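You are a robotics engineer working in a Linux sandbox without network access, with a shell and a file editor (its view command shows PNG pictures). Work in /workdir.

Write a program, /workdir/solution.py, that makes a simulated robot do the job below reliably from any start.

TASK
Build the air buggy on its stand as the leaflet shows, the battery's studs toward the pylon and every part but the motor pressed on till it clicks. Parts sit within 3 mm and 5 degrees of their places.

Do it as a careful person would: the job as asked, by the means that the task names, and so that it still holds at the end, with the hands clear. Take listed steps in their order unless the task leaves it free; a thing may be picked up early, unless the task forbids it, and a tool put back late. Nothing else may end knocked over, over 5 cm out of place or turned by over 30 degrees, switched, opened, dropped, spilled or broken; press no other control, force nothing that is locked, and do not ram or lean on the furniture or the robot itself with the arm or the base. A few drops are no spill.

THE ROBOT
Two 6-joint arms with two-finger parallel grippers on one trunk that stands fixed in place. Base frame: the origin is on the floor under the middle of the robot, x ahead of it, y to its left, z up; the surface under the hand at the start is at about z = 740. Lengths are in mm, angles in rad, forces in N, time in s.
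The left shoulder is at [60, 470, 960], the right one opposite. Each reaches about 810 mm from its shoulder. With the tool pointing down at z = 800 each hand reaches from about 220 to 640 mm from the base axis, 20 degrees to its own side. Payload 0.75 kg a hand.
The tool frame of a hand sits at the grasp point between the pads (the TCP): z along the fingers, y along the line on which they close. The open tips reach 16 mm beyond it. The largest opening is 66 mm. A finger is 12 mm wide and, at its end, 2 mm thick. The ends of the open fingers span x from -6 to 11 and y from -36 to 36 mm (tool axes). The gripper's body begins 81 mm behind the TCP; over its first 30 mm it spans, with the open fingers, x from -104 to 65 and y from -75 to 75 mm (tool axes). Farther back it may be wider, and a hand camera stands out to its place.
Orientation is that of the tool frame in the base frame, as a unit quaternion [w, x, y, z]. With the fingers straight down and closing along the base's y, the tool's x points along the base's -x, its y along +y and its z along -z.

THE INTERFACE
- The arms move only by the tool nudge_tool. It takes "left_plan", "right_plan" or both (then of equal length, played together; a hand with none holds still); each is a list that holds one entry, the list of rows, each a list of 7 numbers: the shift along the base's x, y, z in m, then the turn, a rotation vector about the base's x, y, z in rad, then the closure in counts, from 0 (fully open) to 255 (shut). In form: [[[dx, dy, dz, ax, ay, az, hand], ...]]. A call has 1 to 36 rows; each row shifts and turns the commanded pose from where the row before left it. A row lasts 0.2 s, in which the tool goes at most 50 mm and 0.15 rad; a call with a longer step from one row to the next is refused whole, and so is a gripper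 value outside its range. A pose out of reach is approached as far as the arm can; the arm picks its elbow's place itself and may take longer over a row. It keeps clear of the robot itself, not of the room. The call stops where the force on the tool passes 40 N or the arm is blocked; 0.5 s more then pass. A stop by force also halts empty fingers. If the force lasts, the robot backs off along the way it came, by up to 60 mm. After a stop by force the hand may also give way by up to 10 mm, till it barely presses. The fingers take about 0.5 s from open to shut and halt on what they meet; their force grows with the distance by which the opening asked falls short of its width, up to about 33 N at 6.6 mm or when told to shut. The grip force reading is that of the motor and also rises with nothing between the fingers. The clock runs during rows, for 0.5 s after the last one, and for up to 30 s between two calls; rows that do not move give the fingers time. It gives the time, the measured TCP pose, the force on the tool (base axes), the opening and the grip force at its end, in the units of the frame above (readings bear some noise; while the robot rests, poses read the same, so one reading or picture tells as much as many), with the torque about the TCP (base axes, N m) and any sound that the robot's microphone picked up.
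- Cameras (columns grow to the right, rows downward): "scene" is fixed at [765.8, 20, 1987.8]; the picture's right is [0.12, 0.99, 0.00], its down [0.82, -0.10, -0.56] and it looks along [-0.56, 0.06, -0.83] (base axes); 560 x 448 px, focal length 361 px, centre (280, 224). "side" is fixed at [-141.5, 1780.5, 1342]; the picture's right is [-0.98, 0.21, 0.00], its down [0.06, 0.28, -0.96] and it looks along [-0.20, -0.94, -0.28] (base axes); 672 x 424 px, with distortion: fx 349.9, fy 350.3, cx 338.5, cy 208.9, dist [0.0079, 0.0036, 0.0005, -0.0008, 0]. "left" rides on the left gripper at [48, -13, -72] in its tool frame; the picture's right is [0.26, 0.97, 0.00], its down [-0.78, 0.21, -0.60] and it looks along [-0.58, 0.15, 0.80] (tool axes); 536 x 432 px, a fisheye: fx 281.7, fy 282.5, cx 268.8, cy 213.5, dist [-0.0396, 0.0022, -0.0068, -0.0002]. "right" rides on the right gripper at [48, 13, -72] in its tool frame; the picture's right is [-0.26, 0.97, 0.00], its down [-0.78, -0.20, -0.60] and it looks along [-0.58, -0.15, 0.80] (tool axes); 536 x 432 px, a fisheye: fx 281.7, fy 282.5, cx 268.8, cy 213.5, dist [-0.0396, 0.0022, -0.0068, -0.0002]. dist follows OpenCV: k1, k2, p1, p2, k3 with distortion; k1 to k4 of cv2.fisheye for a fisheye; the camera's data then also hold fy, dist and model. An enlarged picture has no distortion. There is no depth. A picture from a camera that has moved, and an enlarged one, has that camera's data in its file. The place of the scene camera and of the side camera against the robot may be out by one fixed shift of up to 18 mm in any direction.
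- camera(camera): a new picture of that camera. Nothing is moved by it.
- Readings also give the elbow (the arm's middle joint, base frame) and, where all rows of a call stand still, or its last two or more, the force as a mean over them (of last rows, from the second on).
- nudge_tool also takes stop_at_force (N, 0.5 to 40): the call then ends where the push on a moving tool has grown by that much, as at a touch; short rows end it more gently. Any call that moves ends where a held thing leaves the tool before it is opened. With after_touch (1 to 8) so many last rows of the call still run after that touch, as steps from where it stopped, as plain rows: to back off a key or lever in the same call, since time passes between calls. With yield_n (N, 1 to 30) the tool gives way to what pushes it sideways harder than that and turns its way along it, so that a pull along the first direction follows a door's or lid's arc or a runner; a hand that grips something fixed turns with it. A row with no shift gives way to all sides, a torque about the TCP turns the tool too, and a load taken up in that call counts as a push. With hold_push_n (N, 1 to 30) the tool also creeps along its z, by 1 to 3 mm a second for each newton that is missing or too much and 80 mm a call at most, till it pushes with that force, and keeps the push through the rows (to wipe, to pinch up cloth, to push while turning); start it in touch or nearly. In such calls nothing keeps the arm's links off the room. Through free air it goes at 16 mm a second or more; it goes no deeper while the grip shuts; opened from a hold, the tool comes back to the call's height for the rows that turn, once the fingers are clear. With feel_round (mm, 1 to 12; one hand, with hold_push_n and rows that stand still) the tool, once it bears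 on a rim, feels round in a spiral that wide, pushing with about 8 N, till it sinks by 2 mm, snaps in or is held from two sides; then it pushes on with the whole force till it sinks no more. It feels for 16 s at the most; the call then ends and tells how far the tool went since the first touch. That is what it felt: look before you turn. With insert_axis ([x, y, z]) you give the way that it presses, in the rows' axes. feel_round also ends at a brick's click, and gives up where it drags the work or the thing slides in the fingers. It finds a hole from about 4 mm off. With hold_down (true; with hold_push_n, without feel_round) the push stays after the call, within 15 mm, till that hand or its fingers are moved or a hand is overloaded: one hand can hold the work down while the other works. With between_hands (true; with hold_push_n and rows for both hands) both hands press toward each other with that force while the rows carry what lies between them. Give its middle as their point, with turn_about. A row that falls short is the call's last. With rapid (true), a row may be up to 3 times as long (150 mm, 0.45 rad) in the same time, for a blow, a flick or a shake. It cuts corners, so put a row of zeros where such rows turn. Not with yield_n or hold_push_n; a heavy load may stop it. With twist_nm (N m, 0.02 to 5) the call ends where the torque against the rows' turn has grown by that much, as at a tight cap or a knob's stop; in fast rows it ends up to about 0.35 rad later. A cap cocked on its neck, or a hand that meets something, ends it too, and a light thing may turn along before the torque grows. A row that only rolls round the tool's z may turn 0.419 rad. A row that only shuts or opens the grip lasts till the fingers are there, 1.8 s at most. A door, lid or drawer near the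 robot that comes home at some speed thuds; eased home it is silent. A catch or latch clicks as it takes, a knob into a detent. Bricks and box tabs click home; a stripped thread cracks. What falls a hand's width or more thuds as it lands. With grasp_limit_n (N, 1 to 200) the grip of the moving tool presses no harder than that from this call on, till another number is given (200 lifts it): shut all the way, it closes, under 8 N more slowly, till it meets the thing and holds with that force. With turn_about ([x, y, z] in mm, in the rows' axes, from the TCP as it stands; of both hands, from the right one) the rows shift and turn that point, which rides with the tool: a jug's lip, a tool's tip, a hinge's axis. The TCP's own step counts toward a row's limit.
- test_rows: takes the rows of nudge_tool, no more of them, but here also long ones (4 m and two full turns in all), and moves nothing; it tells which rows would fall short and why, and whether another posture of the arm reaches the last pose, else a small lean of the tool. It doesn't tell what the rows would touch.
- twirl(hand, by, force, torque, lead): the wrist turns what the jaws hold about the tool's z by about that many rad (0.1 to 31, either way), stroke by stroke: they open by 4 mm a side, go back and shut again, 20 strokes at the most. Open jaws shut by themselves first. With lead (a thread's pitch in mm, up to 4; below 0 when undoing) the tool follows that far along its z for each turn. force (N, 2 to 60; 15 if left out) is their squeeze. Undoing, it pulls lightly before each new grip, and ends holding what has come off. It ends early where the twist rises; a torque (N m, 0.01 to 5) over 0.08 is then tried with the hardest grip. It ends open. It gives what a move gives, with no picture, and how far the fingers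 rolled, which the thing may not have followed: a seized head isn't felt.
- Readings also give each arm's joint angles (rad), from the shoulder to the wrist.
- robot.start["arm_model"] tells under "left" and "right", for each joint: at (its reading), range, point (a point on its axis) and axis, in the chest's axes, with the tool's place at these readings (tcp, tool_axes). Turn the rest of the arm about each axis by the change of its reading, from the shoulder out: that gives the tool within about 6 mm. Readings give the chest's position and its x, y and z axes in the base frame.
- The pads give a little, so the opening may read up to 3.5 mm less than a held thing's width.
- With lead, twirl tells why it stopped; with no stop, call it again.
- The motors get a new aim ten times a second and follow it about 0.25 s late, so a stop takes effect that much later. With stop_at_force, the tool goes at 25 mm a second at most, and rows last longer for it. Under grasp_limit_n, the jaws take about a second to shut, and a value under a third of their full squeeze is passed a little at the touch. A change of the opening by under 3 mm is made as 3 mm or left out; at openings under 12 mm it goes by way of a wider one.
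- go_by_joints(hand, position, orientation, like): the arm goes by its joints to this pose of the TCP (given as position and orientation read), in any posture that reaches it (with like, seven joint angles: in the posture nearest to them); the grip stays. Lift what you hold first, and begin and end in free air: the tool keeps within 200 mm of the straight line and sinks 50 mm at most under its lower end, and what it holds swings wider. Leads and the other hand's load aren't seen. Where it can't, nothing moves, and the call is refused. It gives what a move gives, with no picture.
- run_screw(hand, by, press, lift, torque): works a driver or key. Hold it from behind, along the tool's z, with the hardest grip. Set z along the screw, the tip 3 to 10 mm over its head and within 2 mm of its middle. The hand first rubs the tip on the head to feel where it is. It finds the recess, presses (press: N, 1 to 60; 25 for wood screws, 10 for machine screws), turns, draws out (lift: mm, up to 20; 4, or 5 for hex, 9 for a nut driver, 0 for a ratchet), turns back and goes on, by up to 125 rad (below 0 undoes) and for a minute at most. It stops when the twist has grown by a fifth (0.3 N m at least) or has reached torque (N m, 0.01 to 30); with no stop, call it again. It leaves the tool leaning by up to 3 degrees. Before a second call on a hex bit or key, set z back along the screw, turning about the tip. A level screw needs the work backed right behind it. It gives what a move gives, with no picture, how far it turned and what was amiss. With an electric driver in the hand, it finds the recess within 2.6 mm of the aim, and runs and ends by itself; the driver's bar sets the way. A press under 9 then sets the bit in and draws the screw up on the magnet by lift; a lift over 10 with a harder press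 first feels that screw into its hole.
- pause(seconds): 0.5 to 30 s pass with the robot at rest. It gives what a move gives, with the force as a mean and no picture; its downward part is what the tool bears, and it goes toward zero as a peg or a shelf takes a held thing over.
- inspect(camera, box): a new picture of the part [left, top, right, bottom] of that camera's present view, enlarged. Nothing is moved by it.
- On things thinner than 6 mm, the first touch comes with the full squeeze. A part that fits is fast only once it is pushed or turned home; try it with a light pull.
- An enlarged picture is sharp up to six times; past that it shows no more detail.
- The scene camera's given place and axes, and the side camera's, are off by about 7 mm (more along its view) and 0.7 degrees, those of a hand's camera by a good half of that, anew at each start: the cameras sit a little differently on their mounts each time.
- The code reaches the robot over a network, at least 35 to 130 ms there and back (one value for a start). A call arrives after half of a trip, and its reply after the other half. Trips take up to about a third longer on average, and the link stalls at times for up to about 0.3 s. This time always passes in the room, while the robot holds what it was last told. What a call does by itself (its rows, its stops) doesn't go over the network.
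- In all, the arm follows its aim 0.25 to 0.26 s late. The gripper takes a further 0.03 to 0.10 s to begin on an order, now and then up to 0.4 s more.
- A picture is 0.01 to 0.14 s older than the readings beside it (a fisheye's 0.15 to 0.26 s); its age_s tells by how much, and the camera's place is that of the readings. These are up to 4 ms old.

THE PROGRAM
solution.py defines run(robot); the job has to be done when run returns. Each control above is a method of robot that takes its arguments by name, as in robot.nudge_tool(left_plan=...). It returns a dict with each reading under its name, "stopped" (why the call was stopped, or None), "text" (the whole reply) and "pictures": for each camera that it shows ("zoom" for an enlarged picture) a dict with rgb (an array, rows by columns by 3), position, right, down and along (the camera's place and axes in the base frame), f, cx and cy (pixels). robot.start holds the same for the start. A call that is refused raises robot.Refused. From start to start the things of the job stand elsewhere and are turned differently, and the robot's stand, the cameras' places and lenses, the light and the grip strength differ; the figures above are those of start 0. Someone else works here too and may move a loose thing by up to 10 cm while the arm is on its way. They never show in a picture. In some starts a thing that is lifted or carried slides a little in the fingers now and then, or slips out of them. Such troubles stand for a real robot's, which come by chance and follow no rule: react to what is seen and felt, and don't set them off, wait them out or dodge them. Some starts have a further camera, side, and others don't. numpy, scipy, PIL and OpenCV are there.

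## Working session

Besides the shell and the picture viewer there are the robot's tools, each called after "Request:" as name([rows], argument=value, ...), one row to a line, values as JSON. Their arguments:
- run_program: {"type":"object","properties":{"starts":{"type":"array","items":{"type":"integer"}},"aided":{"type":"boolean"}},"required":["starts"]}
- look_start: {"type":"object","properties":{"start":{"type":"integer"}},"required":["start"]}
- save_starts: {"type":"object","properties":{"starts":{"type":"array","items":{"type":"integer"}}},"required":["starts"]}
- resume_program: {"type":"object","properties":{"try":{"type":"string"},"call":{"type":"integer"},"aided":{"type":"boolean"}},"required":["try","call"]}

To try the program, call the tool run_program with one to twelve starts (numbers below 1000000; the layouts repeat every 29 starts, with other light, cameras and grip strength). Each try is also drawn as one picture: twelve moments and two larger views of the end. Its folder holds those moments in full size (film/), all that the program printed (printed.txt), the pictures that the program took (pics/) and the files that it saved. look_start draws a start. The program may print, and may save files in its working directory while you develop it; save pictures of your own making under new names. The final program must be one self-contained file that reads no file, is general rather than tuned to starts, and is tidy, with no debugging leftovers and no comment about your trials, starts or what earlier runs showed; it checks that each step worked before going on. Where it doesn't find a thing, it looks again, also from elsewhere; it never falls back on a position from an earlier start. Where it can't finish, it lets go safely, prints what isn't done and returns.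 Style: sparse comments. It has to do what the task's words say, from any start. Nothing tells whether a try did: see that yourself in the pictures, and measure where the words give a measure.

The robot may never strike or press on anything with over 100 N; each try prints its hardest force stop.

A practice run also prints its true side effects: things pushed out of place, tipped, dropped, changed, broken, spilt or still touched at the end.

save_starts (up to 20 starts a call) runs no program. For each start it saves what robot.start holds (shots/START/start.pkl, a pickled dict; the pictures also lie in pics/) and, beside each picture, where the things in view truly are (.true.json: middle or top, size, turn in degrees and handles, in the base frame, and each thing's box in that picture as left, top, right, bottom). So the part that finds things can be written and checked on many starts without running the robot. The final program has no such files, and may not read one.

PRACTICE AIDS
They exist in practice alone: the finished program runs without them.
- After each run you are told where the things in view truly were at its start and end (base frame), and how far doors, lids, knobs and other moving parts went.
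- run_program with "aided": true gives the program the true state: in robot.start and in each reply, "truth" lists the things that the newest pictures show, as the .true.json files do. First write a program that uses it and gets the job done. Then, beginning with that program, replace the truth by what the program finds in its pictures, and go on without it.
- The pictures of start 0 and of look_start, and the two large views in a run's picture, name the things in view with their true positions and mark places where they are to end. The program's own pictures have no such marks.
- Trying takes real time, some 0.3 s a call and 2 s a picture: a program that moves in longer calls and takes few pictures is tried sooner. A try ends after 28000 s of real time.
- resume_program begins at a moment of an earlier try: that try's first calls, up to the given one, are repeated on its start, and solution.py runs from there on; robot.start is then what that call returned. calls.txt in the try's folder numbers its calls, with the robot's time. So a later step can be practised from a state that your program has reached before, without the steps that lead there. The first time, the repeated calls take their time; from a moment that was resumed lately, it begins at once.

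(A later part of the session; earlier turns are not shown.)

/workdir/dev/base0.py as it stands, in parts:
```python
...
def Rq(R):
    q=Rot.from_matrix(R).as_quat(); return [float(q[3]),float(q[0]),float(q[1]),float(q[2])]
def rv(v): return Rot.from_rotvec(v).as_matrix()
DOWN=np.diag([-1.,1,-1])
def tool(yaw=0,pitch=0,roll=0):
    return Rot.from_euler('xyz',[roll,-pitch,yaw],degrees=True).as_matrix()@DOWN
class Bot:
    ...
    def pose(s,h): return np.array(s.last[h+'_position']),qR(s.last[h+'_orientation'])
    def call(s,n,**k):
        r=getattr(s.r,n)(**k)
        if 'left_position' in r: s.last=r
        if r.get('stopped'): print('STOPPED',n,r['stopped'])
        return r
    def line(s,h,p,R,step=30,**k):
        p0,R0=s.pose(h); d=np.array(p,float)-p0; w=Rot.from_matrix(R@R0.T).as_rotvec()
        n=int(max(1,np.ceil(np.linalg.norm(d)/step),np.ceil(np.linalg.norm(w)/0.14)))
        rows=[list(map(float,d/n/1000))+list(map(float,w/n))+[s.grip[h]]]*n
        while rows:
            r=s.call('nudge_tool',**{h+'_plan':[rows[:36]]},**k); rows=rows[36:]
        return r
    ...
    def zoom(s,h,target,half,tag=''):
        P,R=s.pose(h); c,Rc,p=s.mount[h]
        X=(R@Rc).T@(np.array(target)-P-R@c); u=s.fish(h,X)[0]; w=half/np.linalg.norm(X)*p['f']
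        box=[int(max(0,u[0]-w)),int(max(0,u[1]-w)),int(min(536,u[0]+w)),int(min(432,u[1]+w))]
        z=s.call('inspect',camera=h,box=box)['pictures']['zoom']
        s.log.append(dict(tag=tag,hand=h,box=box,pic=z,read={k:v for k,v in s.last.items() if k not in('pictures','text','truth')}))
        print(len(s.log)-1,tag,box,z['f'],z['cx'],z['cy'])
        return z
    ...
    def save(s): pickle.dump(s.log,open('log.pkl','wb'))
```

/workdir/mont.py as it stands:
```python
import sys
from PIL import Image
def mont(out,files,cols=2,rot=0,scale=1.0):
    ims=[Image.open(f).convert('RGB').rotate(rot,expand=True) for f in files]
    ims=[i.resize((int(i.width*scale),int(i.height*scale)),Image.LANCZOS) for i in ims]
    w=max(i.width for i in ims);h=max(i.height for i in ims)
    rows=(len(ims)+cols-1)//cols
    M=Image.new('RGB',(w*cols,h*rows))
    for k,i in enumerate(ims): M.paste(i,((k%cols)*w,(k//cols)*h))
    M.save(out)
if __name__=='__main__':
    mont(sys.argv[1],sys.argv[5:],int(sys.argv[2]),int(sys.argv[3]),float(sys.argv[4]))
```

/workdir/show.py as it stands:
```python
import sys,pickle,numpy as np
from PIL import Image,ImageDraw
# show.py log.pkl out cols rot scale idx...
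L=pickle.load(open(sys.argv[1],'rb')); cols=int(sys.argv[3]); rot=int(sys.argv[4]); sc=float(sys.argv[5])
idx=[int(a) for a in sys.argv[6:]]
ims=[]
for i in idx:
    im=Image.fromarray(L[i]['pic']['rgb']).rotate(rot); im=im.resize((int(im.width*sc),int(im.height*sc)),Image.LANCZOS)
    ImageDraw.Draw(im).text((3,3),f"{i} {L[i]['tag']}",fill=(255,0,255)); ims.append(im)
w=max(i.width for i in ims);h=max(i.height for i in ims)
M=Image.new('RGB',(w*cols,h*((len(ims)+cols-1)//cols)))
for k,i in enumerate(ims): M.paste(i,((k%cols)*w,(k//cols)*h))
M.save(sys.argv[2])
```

View /workdir/pics/a.png

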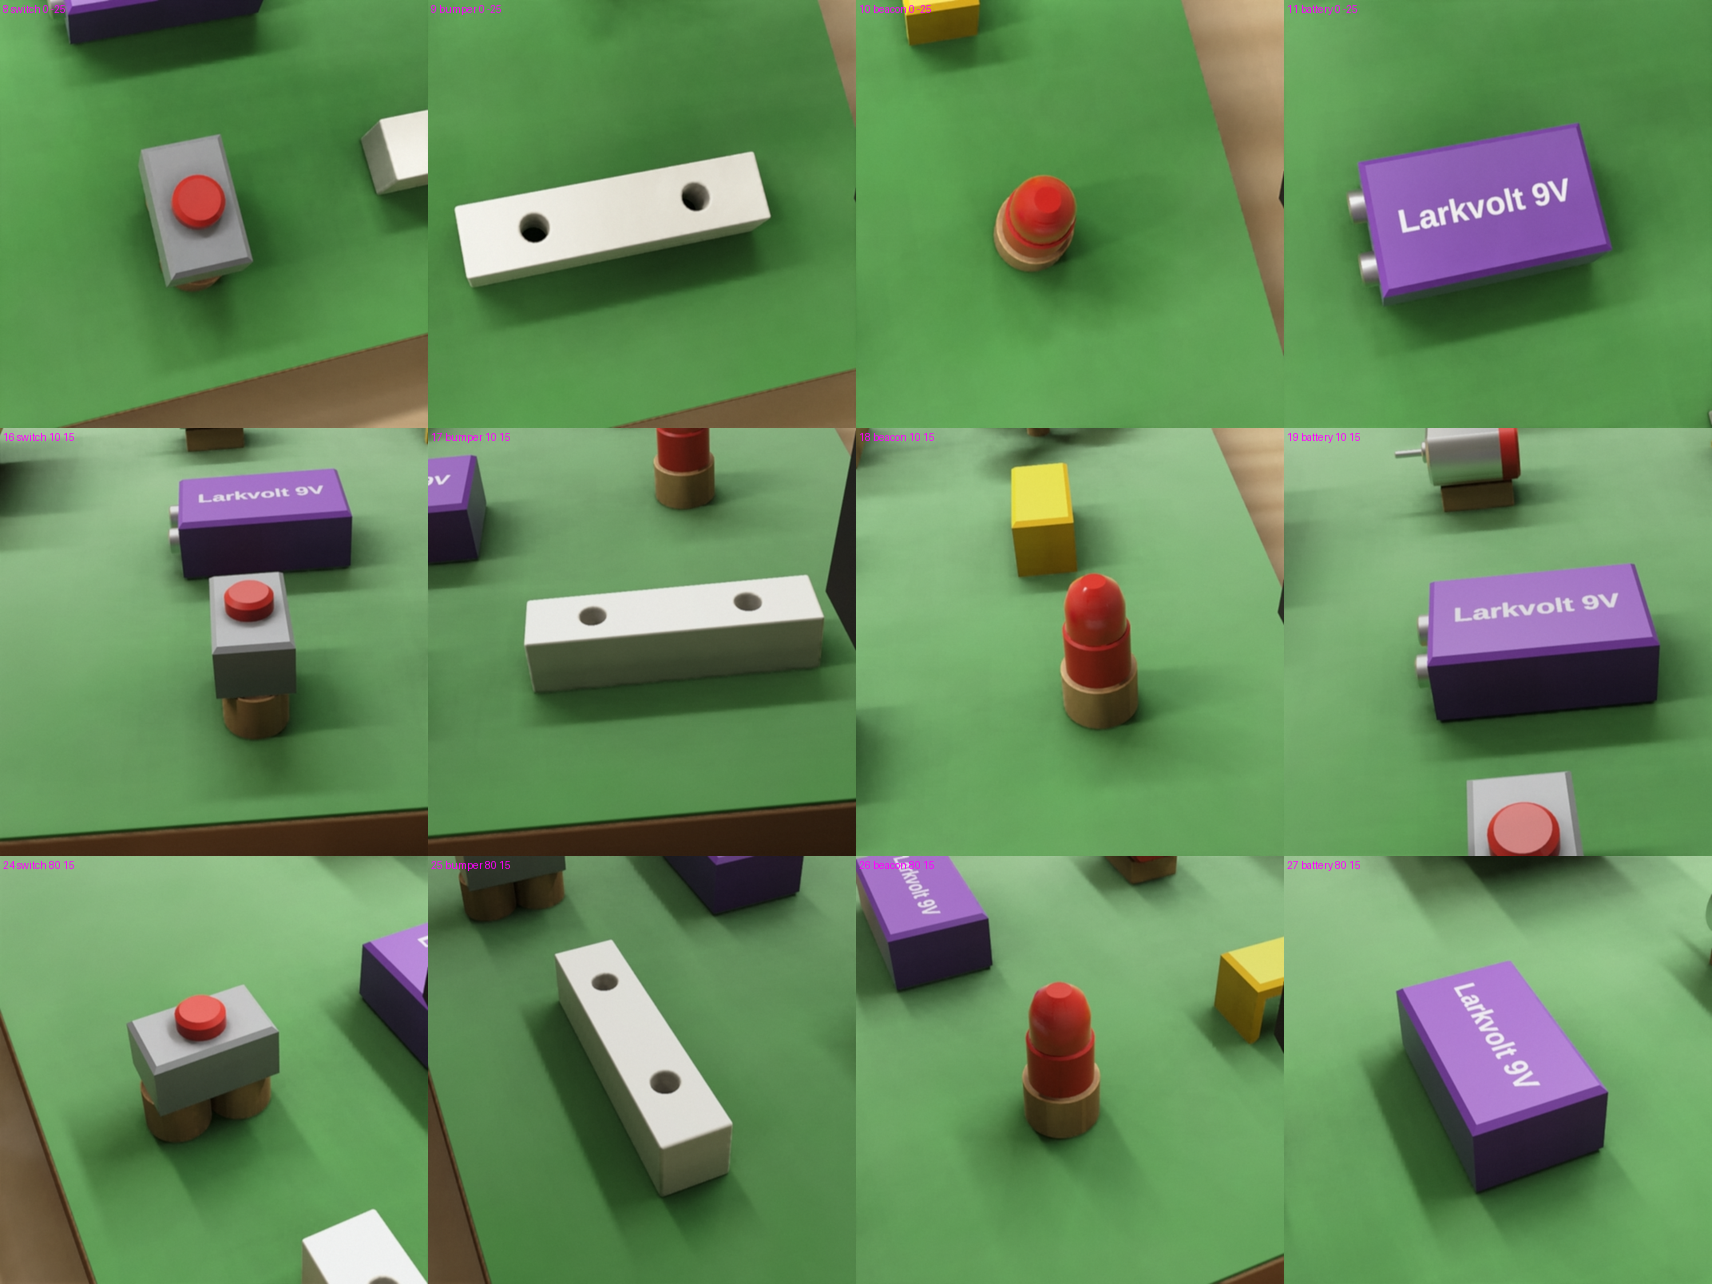

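View /workdir/pics/b.png

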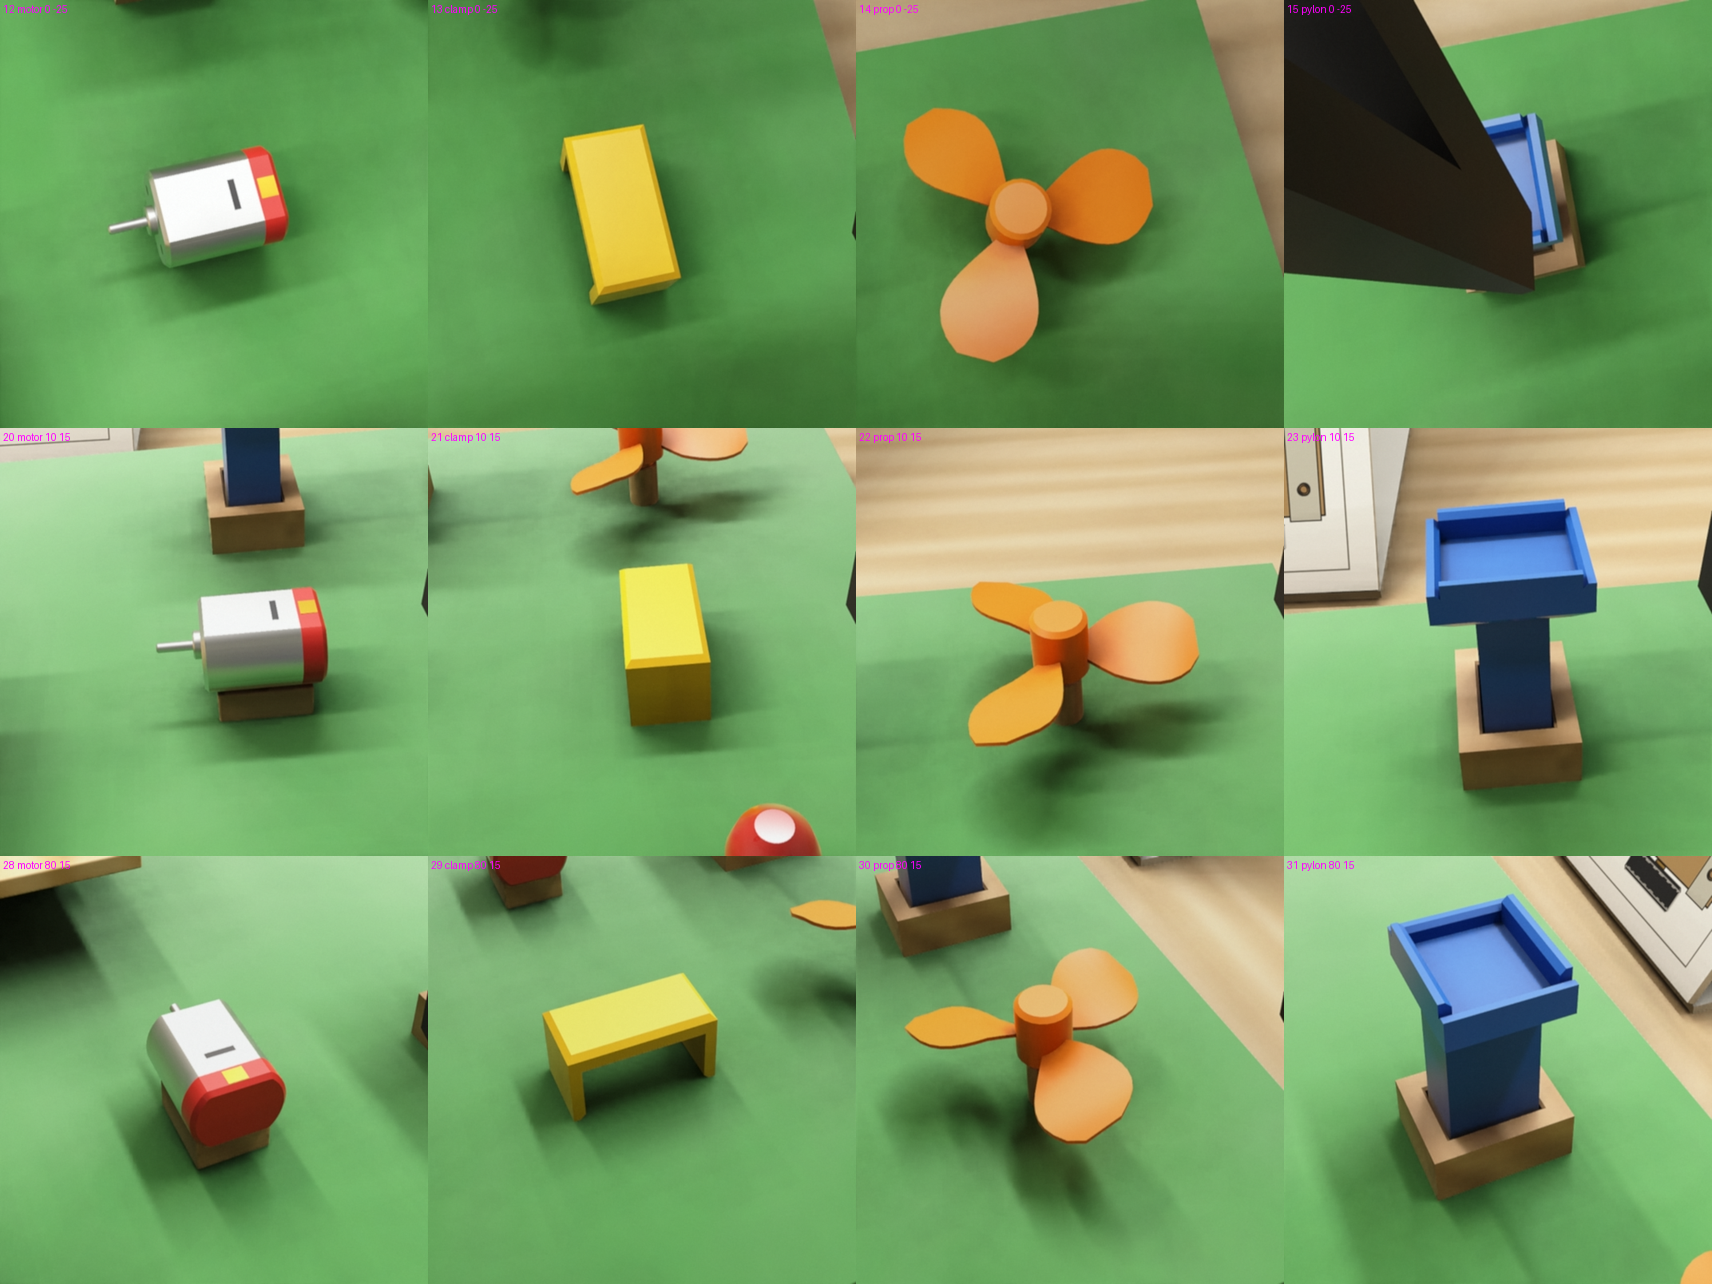

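View /workdir/pics/c.png

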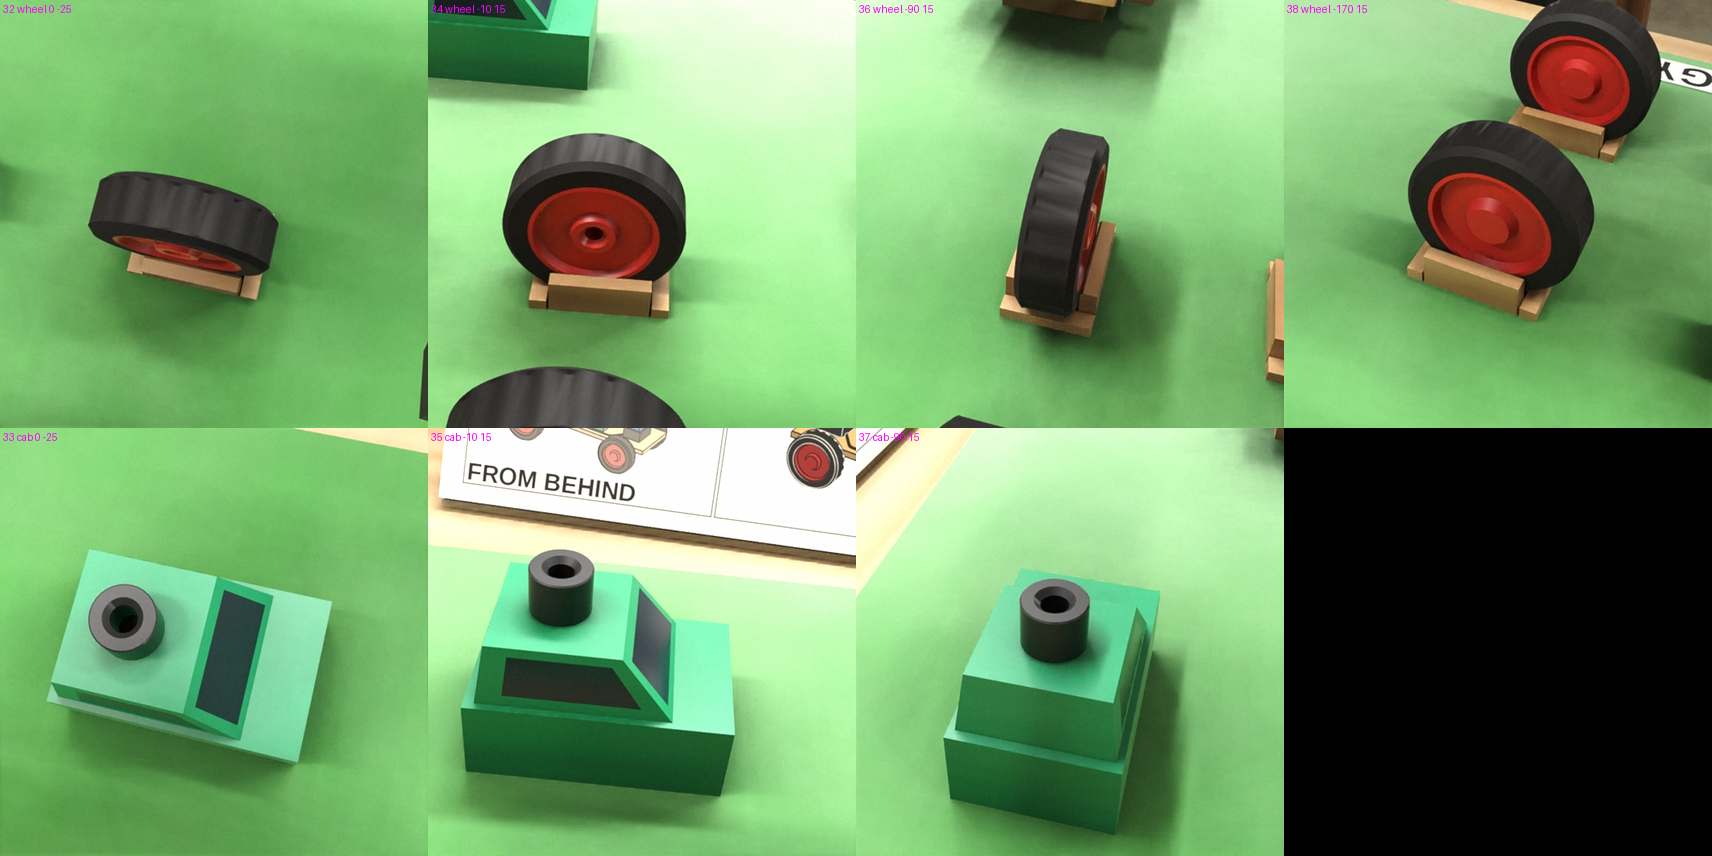

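```bash
cd /workdir
cat > dev/t2.py <<'E'
def run(robot):
    b=Bot(robot); D=[]
    cmd={}
    def rec(h,tag): D.append(dict(tag=tag,hand=h,p=cmd[h][0].copy(),R=cmd[h][1].copy(),read={k:v for k,v in b.last.items() if k not in('pictures',)}))
    def jump(h,p,R):
        b.call('go_by_joints',hand=h,position=list(p),orientation=Rq(R)); cmd[h]=[np.array(p,float),R]; b.call('pause',seconds=2); rec(h,'jump')
    def step(h,d,tag,w=(0,0,0)):
        n=int(max(1,np.ceil(np.linalg.norm(d)/10)))
        rows=[[d[0]/1000/n,d[1]/1000/n,d[2]/1000/n,w[0]/n,w[1]/n,w[2]/n,b.grip[h]]]*n+[[0]*6+[b.grip[h]]]*6
        b.call('nudge_tool',**{h+'_plan':[rows]}); cmd[h][0]+=d; cmd[h][1]=rv(w)@cmd[h][1]; rec(h,tag)
    def pic(h,box,tag):
        z=b.call('inspect',camera=h,box=box)['pictures']['zoom']
        b.log.append(dict(tag=tag,hand=h,box=box,pic=z,read={k:v for k,v in b.last.items() if k not in('pictures','text')}))
    jump('left',[300,300,1000],DOWN)
    h='right'
    jump(h,[340,-30,860],DOWN)
    for g in (0,80,160,255):
        b.grip[h]=g; step(h,np.zeros(3),'grip'); pic(h,[130,70,410,350],f'fingers {g}')
    for i in range(6): step(h,np.array([0,0,-10.]),'down')
    for i in range(12):
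        step(h,np.array([0,0,-3.]),'press')
        if i%3==0: pic(h,[130,100,410,380],'press')
        if b.last['right_force'][2]>22: break
    for d in ([5,0,0],[5,0,0],[5,0,0],[-15,0,0],[-5,0,0],[-5,0,0],[-5,0,0],[15,0,0],[0,5,0],[0,5,0],[0,5,0],[0,-15,0],[0,-5,0],[0,-5,0],[0,-5,0],[0,15,0]):
        step(h,np.array(d,float),'drag'); pic(h,[130,100,410,380],'drag')
    step(h,np.array([0,0,100.]),'up')
    jump(h,[430,-55,850],DOWN)
    for i in range(20):
        step(h,np.array([0,0,-4.]),'chassis')
        if b.last['right_force'][2]>18: break
    pic(h,[130,70,410,350],'on chassis')
    b.call('inspect',camera='side',box=[110,200,170,250])
    print([t for t in b.call('camera',camera='scene')['truth'] if 'chassis' in t['name']])
    step(h,np.array([0,0,100.]),'up')
    b.grip[h]=0; step(h,np.zeros(3),'grip')
    jump(h,[380,-40,960],DOWN)
    for yaw,p in ((-90,[380,170,900]),(-45,[240,110,900]),(0,[200,-20,880])):
        try:
            jump('left',p,tool(yaw,55)); b.zoom('left',[380,-40,1000],110,'gripper')
        except robot.Refused as e: print(e)
    b.save(); pickle.dump(D,open('D.pkl','wb'))
E
cat dev/base0.py dev/t2.py > solution.py
```

```text
(no output)
```

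Request:
run_program(starts=[0], aided=true)

```text
start 0: the program ran to its end; ended at 145 s after 99 calls; force stops 0; side effects: none; picture: runs/007_start0/film.png
truly, at the start (base frame, mm): buggy motor middle [450.0, -130.0, 780.0], turned 0.0 degrees; buggy wheel middle [335.0, 277.0, 786.0], turned -90.0 degrees; buggy wheel middle [335.0, 201.0, 786.0], turned -90.0 degrees; buggy wheel middle [397.0, 277.0, 786.0], turned -90.0 degrees; buggy wheel middle [397.0, 201.0, 786.0], turned -90.0 degrees; motor pylon middle [520.0, -140.0, 791.0], turned -90.0 degrees; motor clamp middle [450.0, -215.0, 773.0], turned -90.0 degrees; buggy propeller middle [520.0, -220.0, 785.0], turned -90.0 degrees; purple block battery middle [375.0, -145.0, 774.0], turned -90.0 degrees; buggy cab middle [500.0, 240.0, 788.0], turned -90.0 degrees; roof beacon middle [385.0, -225.0, 783.0], turned -90.0 degrees; buggy switch middle [315.0, -140.0, 780.0], turned -90.0 degrees; buggy bumper middle [320.0, -215.0, 772.0], turned 0.0 degrees; front right axle middle [398.0, -33.0, 787.0], turned to 0.0 degrees (shut 0.0, open 360.0); buggy chassis middle [430.0, 18.0, 795.0], turned -90.0 degrees; rear right axle middle [398.0, 83.0, 787.0], turned to 0.0 degrees (shut 0.0, open 360.0)
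truly, at the end (base frame, mm): buggy motor middle [450.0, -130.0, 780.0], turned 0.0 degrees; buggy wheel middle [335.0, 277.0, 786.0], turned -90.0 degrees; buggy wheel middle [335.0, 201.0, 786.0], turned -90.0 degrees; buggy wheel middle [397.0, 277.0, 786.0], turned -90.0 degrees; buggy wheel middle [397.0, 201.0, 786.0], turned -90.0 degrees; motor pylon middle [520.0, -140.0, 791.0], turned -90.0 degrees; motor clamp middle [450.0, -215.0, 773.0], turned -90.0 degrees; buggy propeller middle [520.0, -220.0, 785.0], turned -90.0 degrees; purple block battery middle [375.0, -145.0, 774.0], turned -90.0 degrees; buggy cab middle [500.0, 240.0, 788.0], turned -90.0 degrees; roof beacon middle [385.0, -225.0, 783.0], turned -90.0 degrees; buggy switch middle [315.0, -140.0, 780.0], turned -90.0 degrees; buggy bumper middle [320.0, -215.0, 772.0], turned 0.0 degrees; front right axle middle [397.0, -36.0, 785.0], turned to -0.0 degrees (shut 0.0, open 360.0); buggy chassis middle [440.0, 6.0, 800.0], turned -102.0 degrees; rear right axle middle [422.0, 77.0, 799.0], turned to -0.0 degrees (shut 0.0, open 360.0)
truly, parts that move: front right axle turns from 0 (shut) to 360 (open) degrees: 0 at the start, 0 to 0 on the way, -0 at the end; rear right axle turns from 0 (shut) to 360 (open) degrees: 0 at the start, 0 to 0 on the way, -0 at the end
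[{'name': 'buggy chassis', 'centre': [432.0, 6.0, 814.0], 'size': [183.0, 56.0, 28.0], 'yaw': -90.0, 'tilt': 30, 'foot_top_z': [755.0, 872.0]}]
25 gripper [122, 196, 319, 394] 563.6 409.9 38.7
26 gripper [112, 204, 311, 403] 528.9 433.2 20.0
27 gripper [89, 215, 299, 425] 421.1 468.0 -2.4
```

```bash
cd /workdir; python3 show.py runs/007_start0/log.pkl pics/a.png 4 180 0.75 0 1 2 3 24 25 26 27; python3 - <<'E'
import pickle,numpy as np
D=pickle.load(open('runs/007_start0/D.pkl','rb'))
for d in D:
    r=d['read'];h=d['hand']
    if h=='right': print(d['tag'],d['p'],r[h+'_position'],r[h+'_orientation'],r.get(h+'_mean force'),r[h+'_torque'],r[h+'_grip_width'])
E
```

```text
jump [340. -30. 860.] [337.9, -34.3, 852.7] [-0.007, 0.0, 1.0, -0.01] [-2.87, -4.42, 0.78] [-0.13, 0.03, 0.03] 65.9
grip [340. -30. 860.] [338.0, -34.1, 852.7] [-0.006, 0.0, 1.0, -0.01] [-2.4, -3.82, 0.78] [-0.11, 0.03, 0.03] 65.9
grip [340. -30. 860.] [338.4, -33.4, 853.1] [-0.006, 0.0, 1.0, -0.008] [-3.38, -5.08, 0.3] [0.11, -0.09, 0.0] 44.9
grip [340. -30. 860.] [338.4, -33.3, 853.0] [-0.006, 0.0, 1.0, -0.008] [-1.31, -2.18, 0.73] [-0.08, 0.02, 0.01] 25.1
grip [340. -30. 860.] [338.4, -33.2, 852.8] [-0.006, 0.0, 1.0, -0.008] [-0.98, -1.48, 0.67] [-0.07, 0.01, -0.01] 0.0
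down [340. -30. 850.] [338.9, -32.1, 846.3] [-0.004, 0.0, 1.0, -0.005] [0.39, 0.64, 1.78] [-0.14, 0.06, -0.05] 0.0
down [340. -30. 840.] [339.2, -31.9, 836.0] [-0.004, 0.0, 1.0, -0.005] [0.34, 0.31, 1.81] [-0.11, 0.03, 0.01] 0.0
down [340. -30. 830.] [339.1, -32.2, 827.0] [-0.004, 0.0, 1.0, -0.005] [0.36, 0.44, 2.07] [-0.09, 0.09, -0.01] 0.0
down [340. -30. 820.] [338.7, -32.6, 816.8] [-0.004, 0.0, 1.0, -0.005] [0.25, 0.37, 1.97] [-0.1, 0.05, 0.01] 0.0
down [340. -30. 810.] [339.4, -32.2, 807.0] [-0.004, 0.0, 1.0, -0.004] [0.18, 0.49, 1.66] [-0.11, 0.11, 0.02] 0.0
down [340. -30. 800.] [339.0, -32.4, 795.9] [-0.004, 0.0, 1.0, -0.005] [0.26, -0.12, 1.83] [-0.13, 0.07, 0.04] 0.0
press [340. -30. 797.] [338.9, -32.7, 792.4] [-0.004, 0.0, 1.0, -0.005] [0.53, 0.59, 1.69] [-0.1, 0.04, 0.04] 0.0
press [340. -30. 794.] [338.7, -32.8, 789.9] [-0.004, 0.0, 1.0, -0.005] [-0.3, -0.23, 1.56] [-0.08, 0.06, 0.03] 0.0
press [340. -30. 791.] [338.8, -32.5, 786.8] [-0.004, 0.0, 1.0, -0.005] [0.15, -0.28, 1.73] [-0.13, 0.08, 0.01] 0.0
press [340. -30. 788.] [338.7, -32.6, 783.5] [-0.004, 0.0, 1.0, -0.005] [-0.15, -0.32, 1.56] [-0.12, 0.05, -0.01] 0.0
press [340. -30. 785.] [338.9, -32.5, 781.3] [-0.004, 0.0, 1.0, -0.005] [0.0, -0.33, 1.75] [-0.11, 0.06, 0.02] 0.0
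press [340. -30. 782.] [338.8, -32.3, 780.5] [-0.004, 0.0, 1.0, -0.005] [-1.52, -2.76, 8.43] [-0.12, 0.12, 0.05] 0.0
press [340. -30. 779.] [339.2, -31.8, 780.5] [-0.003, -0.001, 1.0, -0.004] [-2.56, -4.31, 11.62] [-0.15, 0.16, 0.01] 0.0
press [340. -30. 776.] [340.0, -30.9, 780.1] [-0.002, -0.001, 1.0, -0.002] [-2.19, -3.65, 15.45] [-0.18, 0.21, 0.03] 0.0
press [340. -30. 773.] [340.4, -30.5, 780.5] [0.0, -0.002, 1.0, 0.0] [-3.29, -5.62, 17.64] [-0.13, 0.29, 0.06] 0.0
press [340. -30. 770.] [341.0, -29.8, 780.4] [0.001, -0.002, 1.0, 0.002] [-3.97, -6.52, 20.98] [-0.18, 0.26, 0.11] 0.0
press [340. -30. 767.] [341.3, -28.9, 780.3] [0.002, -0.002, 1.0, 0.004] [-5.44, -9.07, 23.33] [-0.25, 0.32, 0.07] 0.0
drag [345. -30. 767.] [343.4, -26.0, 780.4] [0.004, -0.005, 1.0, 0.006] [-7.78, -10.93, 24.01] [-0.06, 0.14, 0.12] 0.0
drag [350. -30. 767.] [345.4, -23.4, 780.4] [0.002, -0.007, 1.0, 0.007] [-8.25, -10.08, 23.28] [-0.05, 0.18, 0.06] 0.0
drag [355. -30. 767.] [347.3, -21.6, 780.5] [0.002, -0.009, 1.0, 0.007] [-8.06, -8.63, 21.91] [-0.05, 0.14, 0.06] 0.0
drag [340. -30. 767.] [347.0, -22.5, 780.6] [0.009, 0.002, 1.0, 0.016] [3.54, 4.91, 18.3] [-0.07, 0.21, 0.0] 0.0
drag [335. -30. 767.] [346.7, -23.0, 780.6] [0.012, 0.007, 1.0, 0.018] [6.49, 7.89, 15.95] [-0.04, 0.16, -0.02] 0.0
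drag [330. -30. 767.] [345.0, -25.2, 780.5] [0.011, 0.009, 1.0, 0.018] [6.92, 7.38, 16.28] [-0.03, 0.12, -0.01] 0.0
drag [325. -30. 767.] [342.5, -27.0, 780.4] [0.012, 0.011, 1.0, 0.018] [7.47, 6.72, 16.19] [-0.07, 0.11, 0.0] 0.0
drag [340. -30. 767.] [342.8, -26.2, 780.3] [0.006, -0.001, 1.0, 0.009] [-4.3, -7.26, 20.73] [-0.01, 0.05, 0.06] 0.0
drag [340. -25. 767.] [343.8, -24.3, 780.2] [0.004, -0.001, 1.0, 0.005] [-6.4, -11.07, 22.59] [-0.06, 0.15, 0.1] 0.0
drag [340. -20. 767.] [345.4, -20.9, 780.6] [0.004, -0.001, 1.0, 0.005] [-5.59, -11.31, 22.34] [-0.03, 0.14, 0.06] 0.0
drag [340. -15. 767.] [346.9, -16.9, 780.4] [0.004, 0.0, 1.0, 0.005] [-5.26, -11.45, 22.3] [-0.02, 0.14, 0.07] 0.0
drag [340. -30. 767.] [345.0, -20.5, 780.4] [0.011, 0.002, 1.0, 0.017] [5.27, 8.7, 15.4] [-0.05, 0.08, 0.03] 0.0
drag [340. -35. 767.] [343.6, -23.1, 780.5] [0.012, 0.001, 1.0, 0.018] [4.8, 9.15, 16.04] [-0.09, 0.04, -0.02] 0.0
drag [340. -40. 767.] [342.4, -26.8, 780.6] [0.011, 0.0, 1.0, 0.019] [4.44, 9.23, 16.03] [-0.05, 0.07, -0.01] 0.0
drag [340. -45. 767.] [340.8, -30.9, 780.6] [0.011, -0.002, 1.0, 0.019] [4.03, 9.49, 16.26] [-0.01, 0.04, 0.02] 0.0
drag [340. -30. 767.] [341.8, -28.3, 780.4] [0.003, -0.002, 1.0, 0.007] [-6.62, -11.05, 23.42] [-0.01, 0.18, 0.03] 0.0
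up [340. -30. 867.] [336.0, -35.8, 844.1] [-0.014, 0.001, 1.0, -0.019] [0.87, 1.09, -2.99] [0.13, -0.05, -0.03] 0.0
jump [430. -55. 850.] [427.6, -57.8, 841.6] [-0.007, 0.002, 1.0, -0.006] [-5.12, -5.54, 0.14] [0.13, -0.04, 0.01] 0.0
chassis [430. -55. 846.] [427.6, -58.1, 839.3] [-0.008, 0.002, 1.0, -0.007] [-1.87, -2.17, 1.04] [-0.1, 0.07, -0.02] 0.0
chassis [430. -55. 842.] [428.4, -56.9, 837.3] [-0.005, 0.002, 1.0, -0.004] [0.27, 0.21, 1.88] [-0.09, 0.09, 0.0] 0.0
chassis [430. -55. 838.] [428.5, -57.0, 833.2] [-0.005, 0.002, 1.0, -0.004] [0.01, -0.01, 1.63] [-0.07, 0.06, -0.02] 0.0
chassis [430. -55. 834.] [428.5, -57.0, 829.7] [-0.005, 0.002, 1.0, -0.004] [0.35, 0.47, 1.75] [-0.05, 0.03, -0.01] 0.0
chassis [430. -55. 830.] [428.3, -57.0, 825.4] [-0.005, 0.002, 1.0, -0.004] [0.01, 0.05, 1.58] [-0.05, 0.07, -0.03] 0.0
chassis [430. -55. 826.] [428.3, -56.9, 821.2] [-0.005, 0.002, 1.0, -0.004] [0.13, 0.25, 1.87] [-0.08, 0.11, 0.01] 0.0
chassis [430. -55. 822.] [428.2, -57.6, 817.3] [-0.005, 0.002, 1.0, -0.004] [0.45, 0.31, 1.75] [-0.07, 0.09, 0.0] 0.0
chassis [430. -55. 818.] [428.0, -57.3, 812.8] [-0.006, 0.001, 1.0, -0.005] [-0.17, -0.44, 2.04] [-0.1, 0.1, 0.05] 0.0
chassis [430. -55. 814.] [428.7, -57.0, 810.6] [-0.004, 0.001, 1.0, -0.003] [0.2, 0.16, 3.36] [-0.11, 0.11, -0.02] 0.0
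chassis [430. -55. 810.] [429.2, -57.8, 806.3] [-0.004, 0.002, 1.0, -0.004] [-0.14, -0.92, 3.48] [-0.1, 0.12, -0.03] 0.0
chassis [430. -55. 806.] [429.3, -58.0, 802.0] [-0.005, 0.002, 1.0, -0.005] [-0.89, -1.51, 2.62] [-0.15, 0.13, 0.01] 0.0
chassis [430. -55. 802.] [430.0, -58.7, 799.6] [-0.004, 0.002, 1.0, -0.005] [-0.75, -2.04, 5.03] [-0.06, 0.13, -0.02] 0.0
chassis [430. -55. 798.] [430.7, -59.5, 798.0] [-0.004, 0.002, 1.0, -0.005] [-2.84, -5.24, 11.03] [-0.01, 0.13, 0.0] 0.0
chassis [430. -55. 794.] [431.1, -59.5, 797.9] [-0.004, 0.001, 1.0, -0.005] [-5.27, -7.73, 15.1] [0.01, 0.13, 0.06] 0.0
chassis [430. -55. 790.] [432.0, -59.3, 797.7] [-0.003, -0.001, 1.0, -0.003] [-4.9, -8.09, 20.83] [0.05, 0.23, 0.08] 0.0
up [430. -55. 890.] [426.6, -60.7, 864.1] [-0.017, 0.0, 1.0, -0.019] [1.28, 1.02, -2.91] [0.06, -0.14, 0.04] 0.0
grip [430. -55. 890.] [427.1, -59.3, 868.4] [-0.016, 0.0, 1.0, -0.017] [-0.01, -0.14, -2.41] [0.11, -0.06, 0.02] 65.9
jump [380. -40. 960.] [377.9, -40.6, 936.9] [-0.015, -0.003, 1.0, -0.018] [1.83, 2.47, -2.09] [0.09, -0.06, 0.0] 65.9
```

View /workdir/pics/a.png

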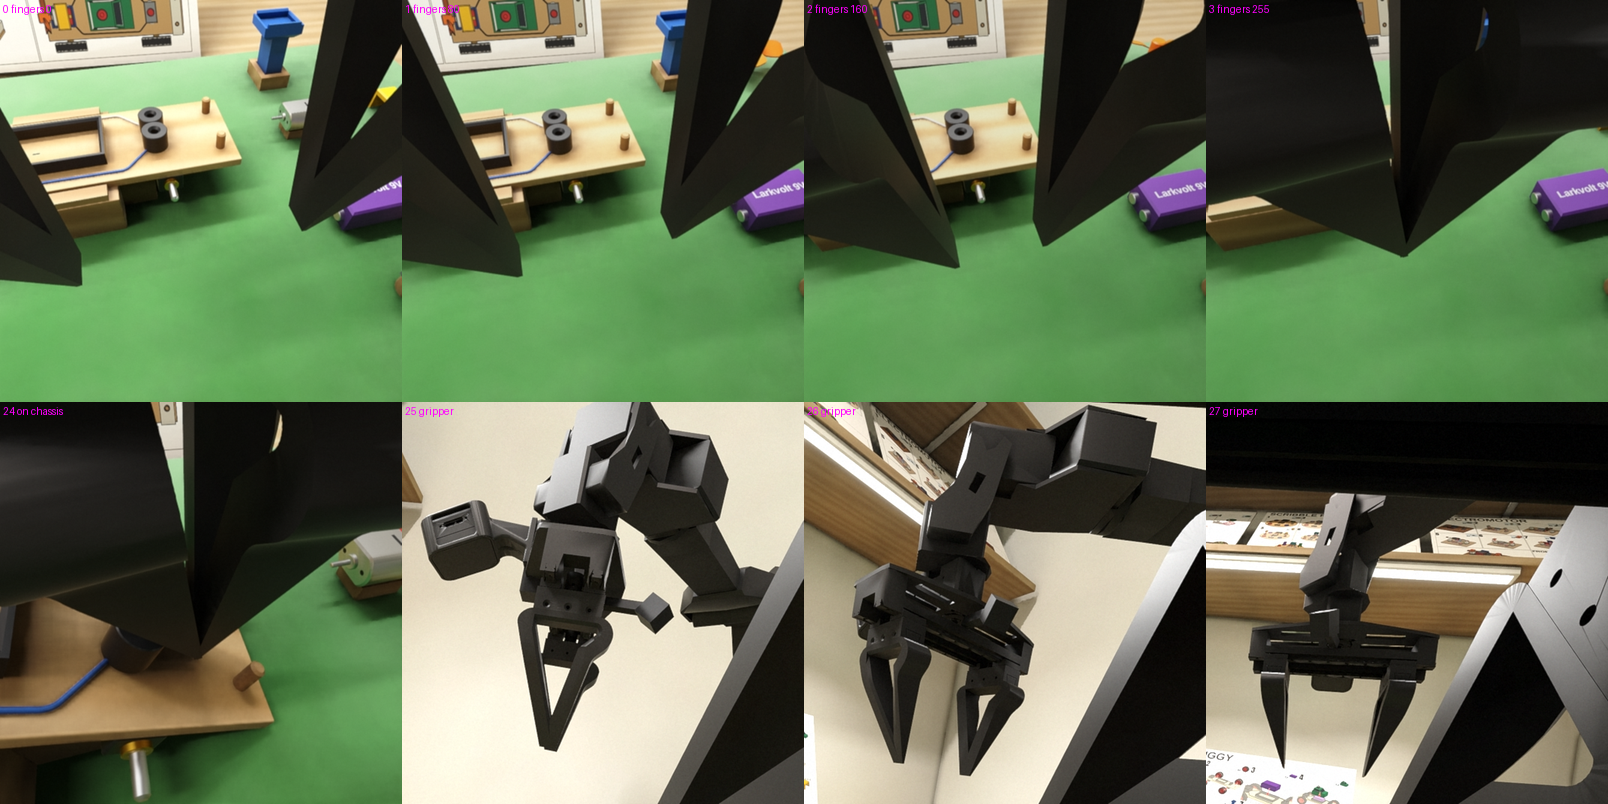

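```bash
cd /workdir; cat > dev/t3.py <<'E'
def run(robot):
    b=Bot(robot)
    def jump(h,p,R):
        b.call('go_by_joints',hand=h,position=list(map(float,p)),orientation=Rq(R))
    def view(h,t,dist,R,half,tag):
        c,Rc,_=b.mount[h]; d=-c/np.linalg.norm(c)
        p=np.array(t)-R@(c+d*dist)
        q,Q=b.pose(h)
        try:
            if q[2]<890: b.line(h,[q[0],q[1],900],Q)
            jump(h,[p[0],p[1],max(p[2],900)],R); b.line(h,p+[0,0,5],R); b.call('pause',seconds=1.5)
            b.zoom(h,t,half,tag)
        except robot.Refused as e: print(tag,e)
    jump('left',[300,300,1000],DOWN)
    h='right'
    view(h,[415,-20,785],200,tool(0,38),55,'side front')
    view(h,[415,65,785],200,tool(20,38),55,'side rear')
    view(h,[430,-30,785],210,tool(90,35),55,'front')
    view(h,[430,20,795],230,tool(0,-25),110,'top')
    view(h,[430,20,795],230,tool(30,10),110,'obl')
    q,Q=b.pose(h); b.line(h,[q[0],q[1],950],Q); jump(h,[320,-250,1000],DOWN)
    h='left'
    view(h,[430,80,785],200,tool(-90,35),55,'rear')
    view(h,[430,60,785],200,tool(-50,35),55,'rear')
    view(h,[430,70,795],180,tool(-120,10),55,'rear far')
    view(h,[430,60,795],180,tool(-40,-20),55,'rear top')
    view(h,[430,20,795],230,tool(-60,0),110,'obl')
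    b.save()
E
sed -i 's/^        print(len(s.log).*$//' dev/base0.py; cat dev/base0.py dev/t3.py > solution.py
```

```text
(no output)
```

Request:
run_program(starts=[0])

```text
start 0: the program ran to its end; ended at 54 s after 45 calls; force stops 0; side effects: none; picture: runs/008_start0/film.png
truly, at the start (base frame, mm): buggy motor middle [450.0, -130.0, 780.0], turned 0.0 degrees; buggy wheel middle [335.0, 277.0, 786.0], turned -90.0 degrees; buggy wheel middle [335.0, 201.0, 786.0], turned -90.0 degrees; buggy wheel middle [397.0, 277.0, 786.0], turned -90.0 degrees; buggy wheel middle [397.0, 201.0, 786.0], turned -90.0 degrees; motor pylon middle [520.0, -140.0, 791.0], turned -90.0 degrees; motor clamp middle [450.0, -215.0, 773.0], turned -90.0 degrees; buggy propeller middle [520.0, -220.0, 785.0], turned -90.0 degrees; purple block battery middle [375.0, -145.0, 774.0], turned -90.0 degrees; buggy cab middle [500.0, 240.0, 788.0], turned -90.0 degrees; roof beacon middle [385.0, -225.0, 783.0], turned -90.0 degrees; buggy switch middle [315.0, -140.0, 780.0], turned -90.0 degrees; buggy bumper middle [320.0, -215.0, 772.0], turned 0.0 degrees; front right axle middle [398.0, -33.0, 787.0], turned to 0.0 degrees (shut 0.0, open 360.0); buggy chassis middle [430.0, 18.0, 795.0], turned -90.0 degrees; rear right axle middle [398.0, 83.0, 787.0], turned to 0.0 degrees (shut 0.0, open 360.0)
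truly, at the end (base frame, mm): buggy motor middle [450.0, -130.0, 780.0], turned 0.0 degrees; buggy wheel middle [335.0, 277.0, 786.0], turned -90.0 degrees; buggy wheel middle [335.0, 201.0, 786.0], turned -90.0 degrees; buggy wheel middle [397.0, 277.0, 786.0], turned -90.0 degrees; buggy wheel middle [397.0, 201.0, 786.0], turned -90.0 degrees; motor pylon middle [520.0, -140.0, 791.0], turned -90.0 degrees; motor clamp middle [450.0, -215.0, 773.0], turned -90.0 degrees; buggy propeller middle [520.0, -220.0, 785.0], turned -90.0 degrees; purple block battery middle [375.0, -145.0, 774.0], turned -90.0 degrees; buggy cab middle [500.0, 240.0, 788.0], turned -90.0 degrees; roof beacon middle [385.0, -225.0, 783.0], turned -90.0 degrees; buggy switch middle [315.0, -140.0, 780.0], turned -90.0 degrees; buggy bumper middle [320.0, -215.0, 772.0], turned 0.0 degrees; rear right axle middle [398.0, 83.0, 787.0], turned to 0.0 degrees (shut 0.0, open 360.0); buggy chassis middle [430.0, 18.0, 795.0], turned -90.0 degrees; rear left axle middle [462.0, 83.0, 787.0], turned to -0.0 degrees (shut 0.0, open 360.0)
truly, parts that move: front right axle turns from 0 (shut) to 360 (open) degrees: 0 at the start, 0 to 0 on the way, 0 at the end; rear right axle turns from 0 (shut) to 360 (open) degrees: 0 at the start, 0 to 0 on the way, 0 at the end; front left axle turns from 0 (shut) to 360 (open) degrees: -0 at the start, -0 to -0 on the way, -0 at the end; rear left axle turns from 0 (shut) to 360 (open) degrees: -0 at the start, -0 to -0 on the way, -0 at the end
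top it found no way there; nothing moved
rear top it found no way there; nothing moved
```

```bash
cd /workdir; python3 show.py runs/008_start0/log.pkl pics/a.png 3 180 1 0 1 2 5 6 7
```

```text
(no output)
```

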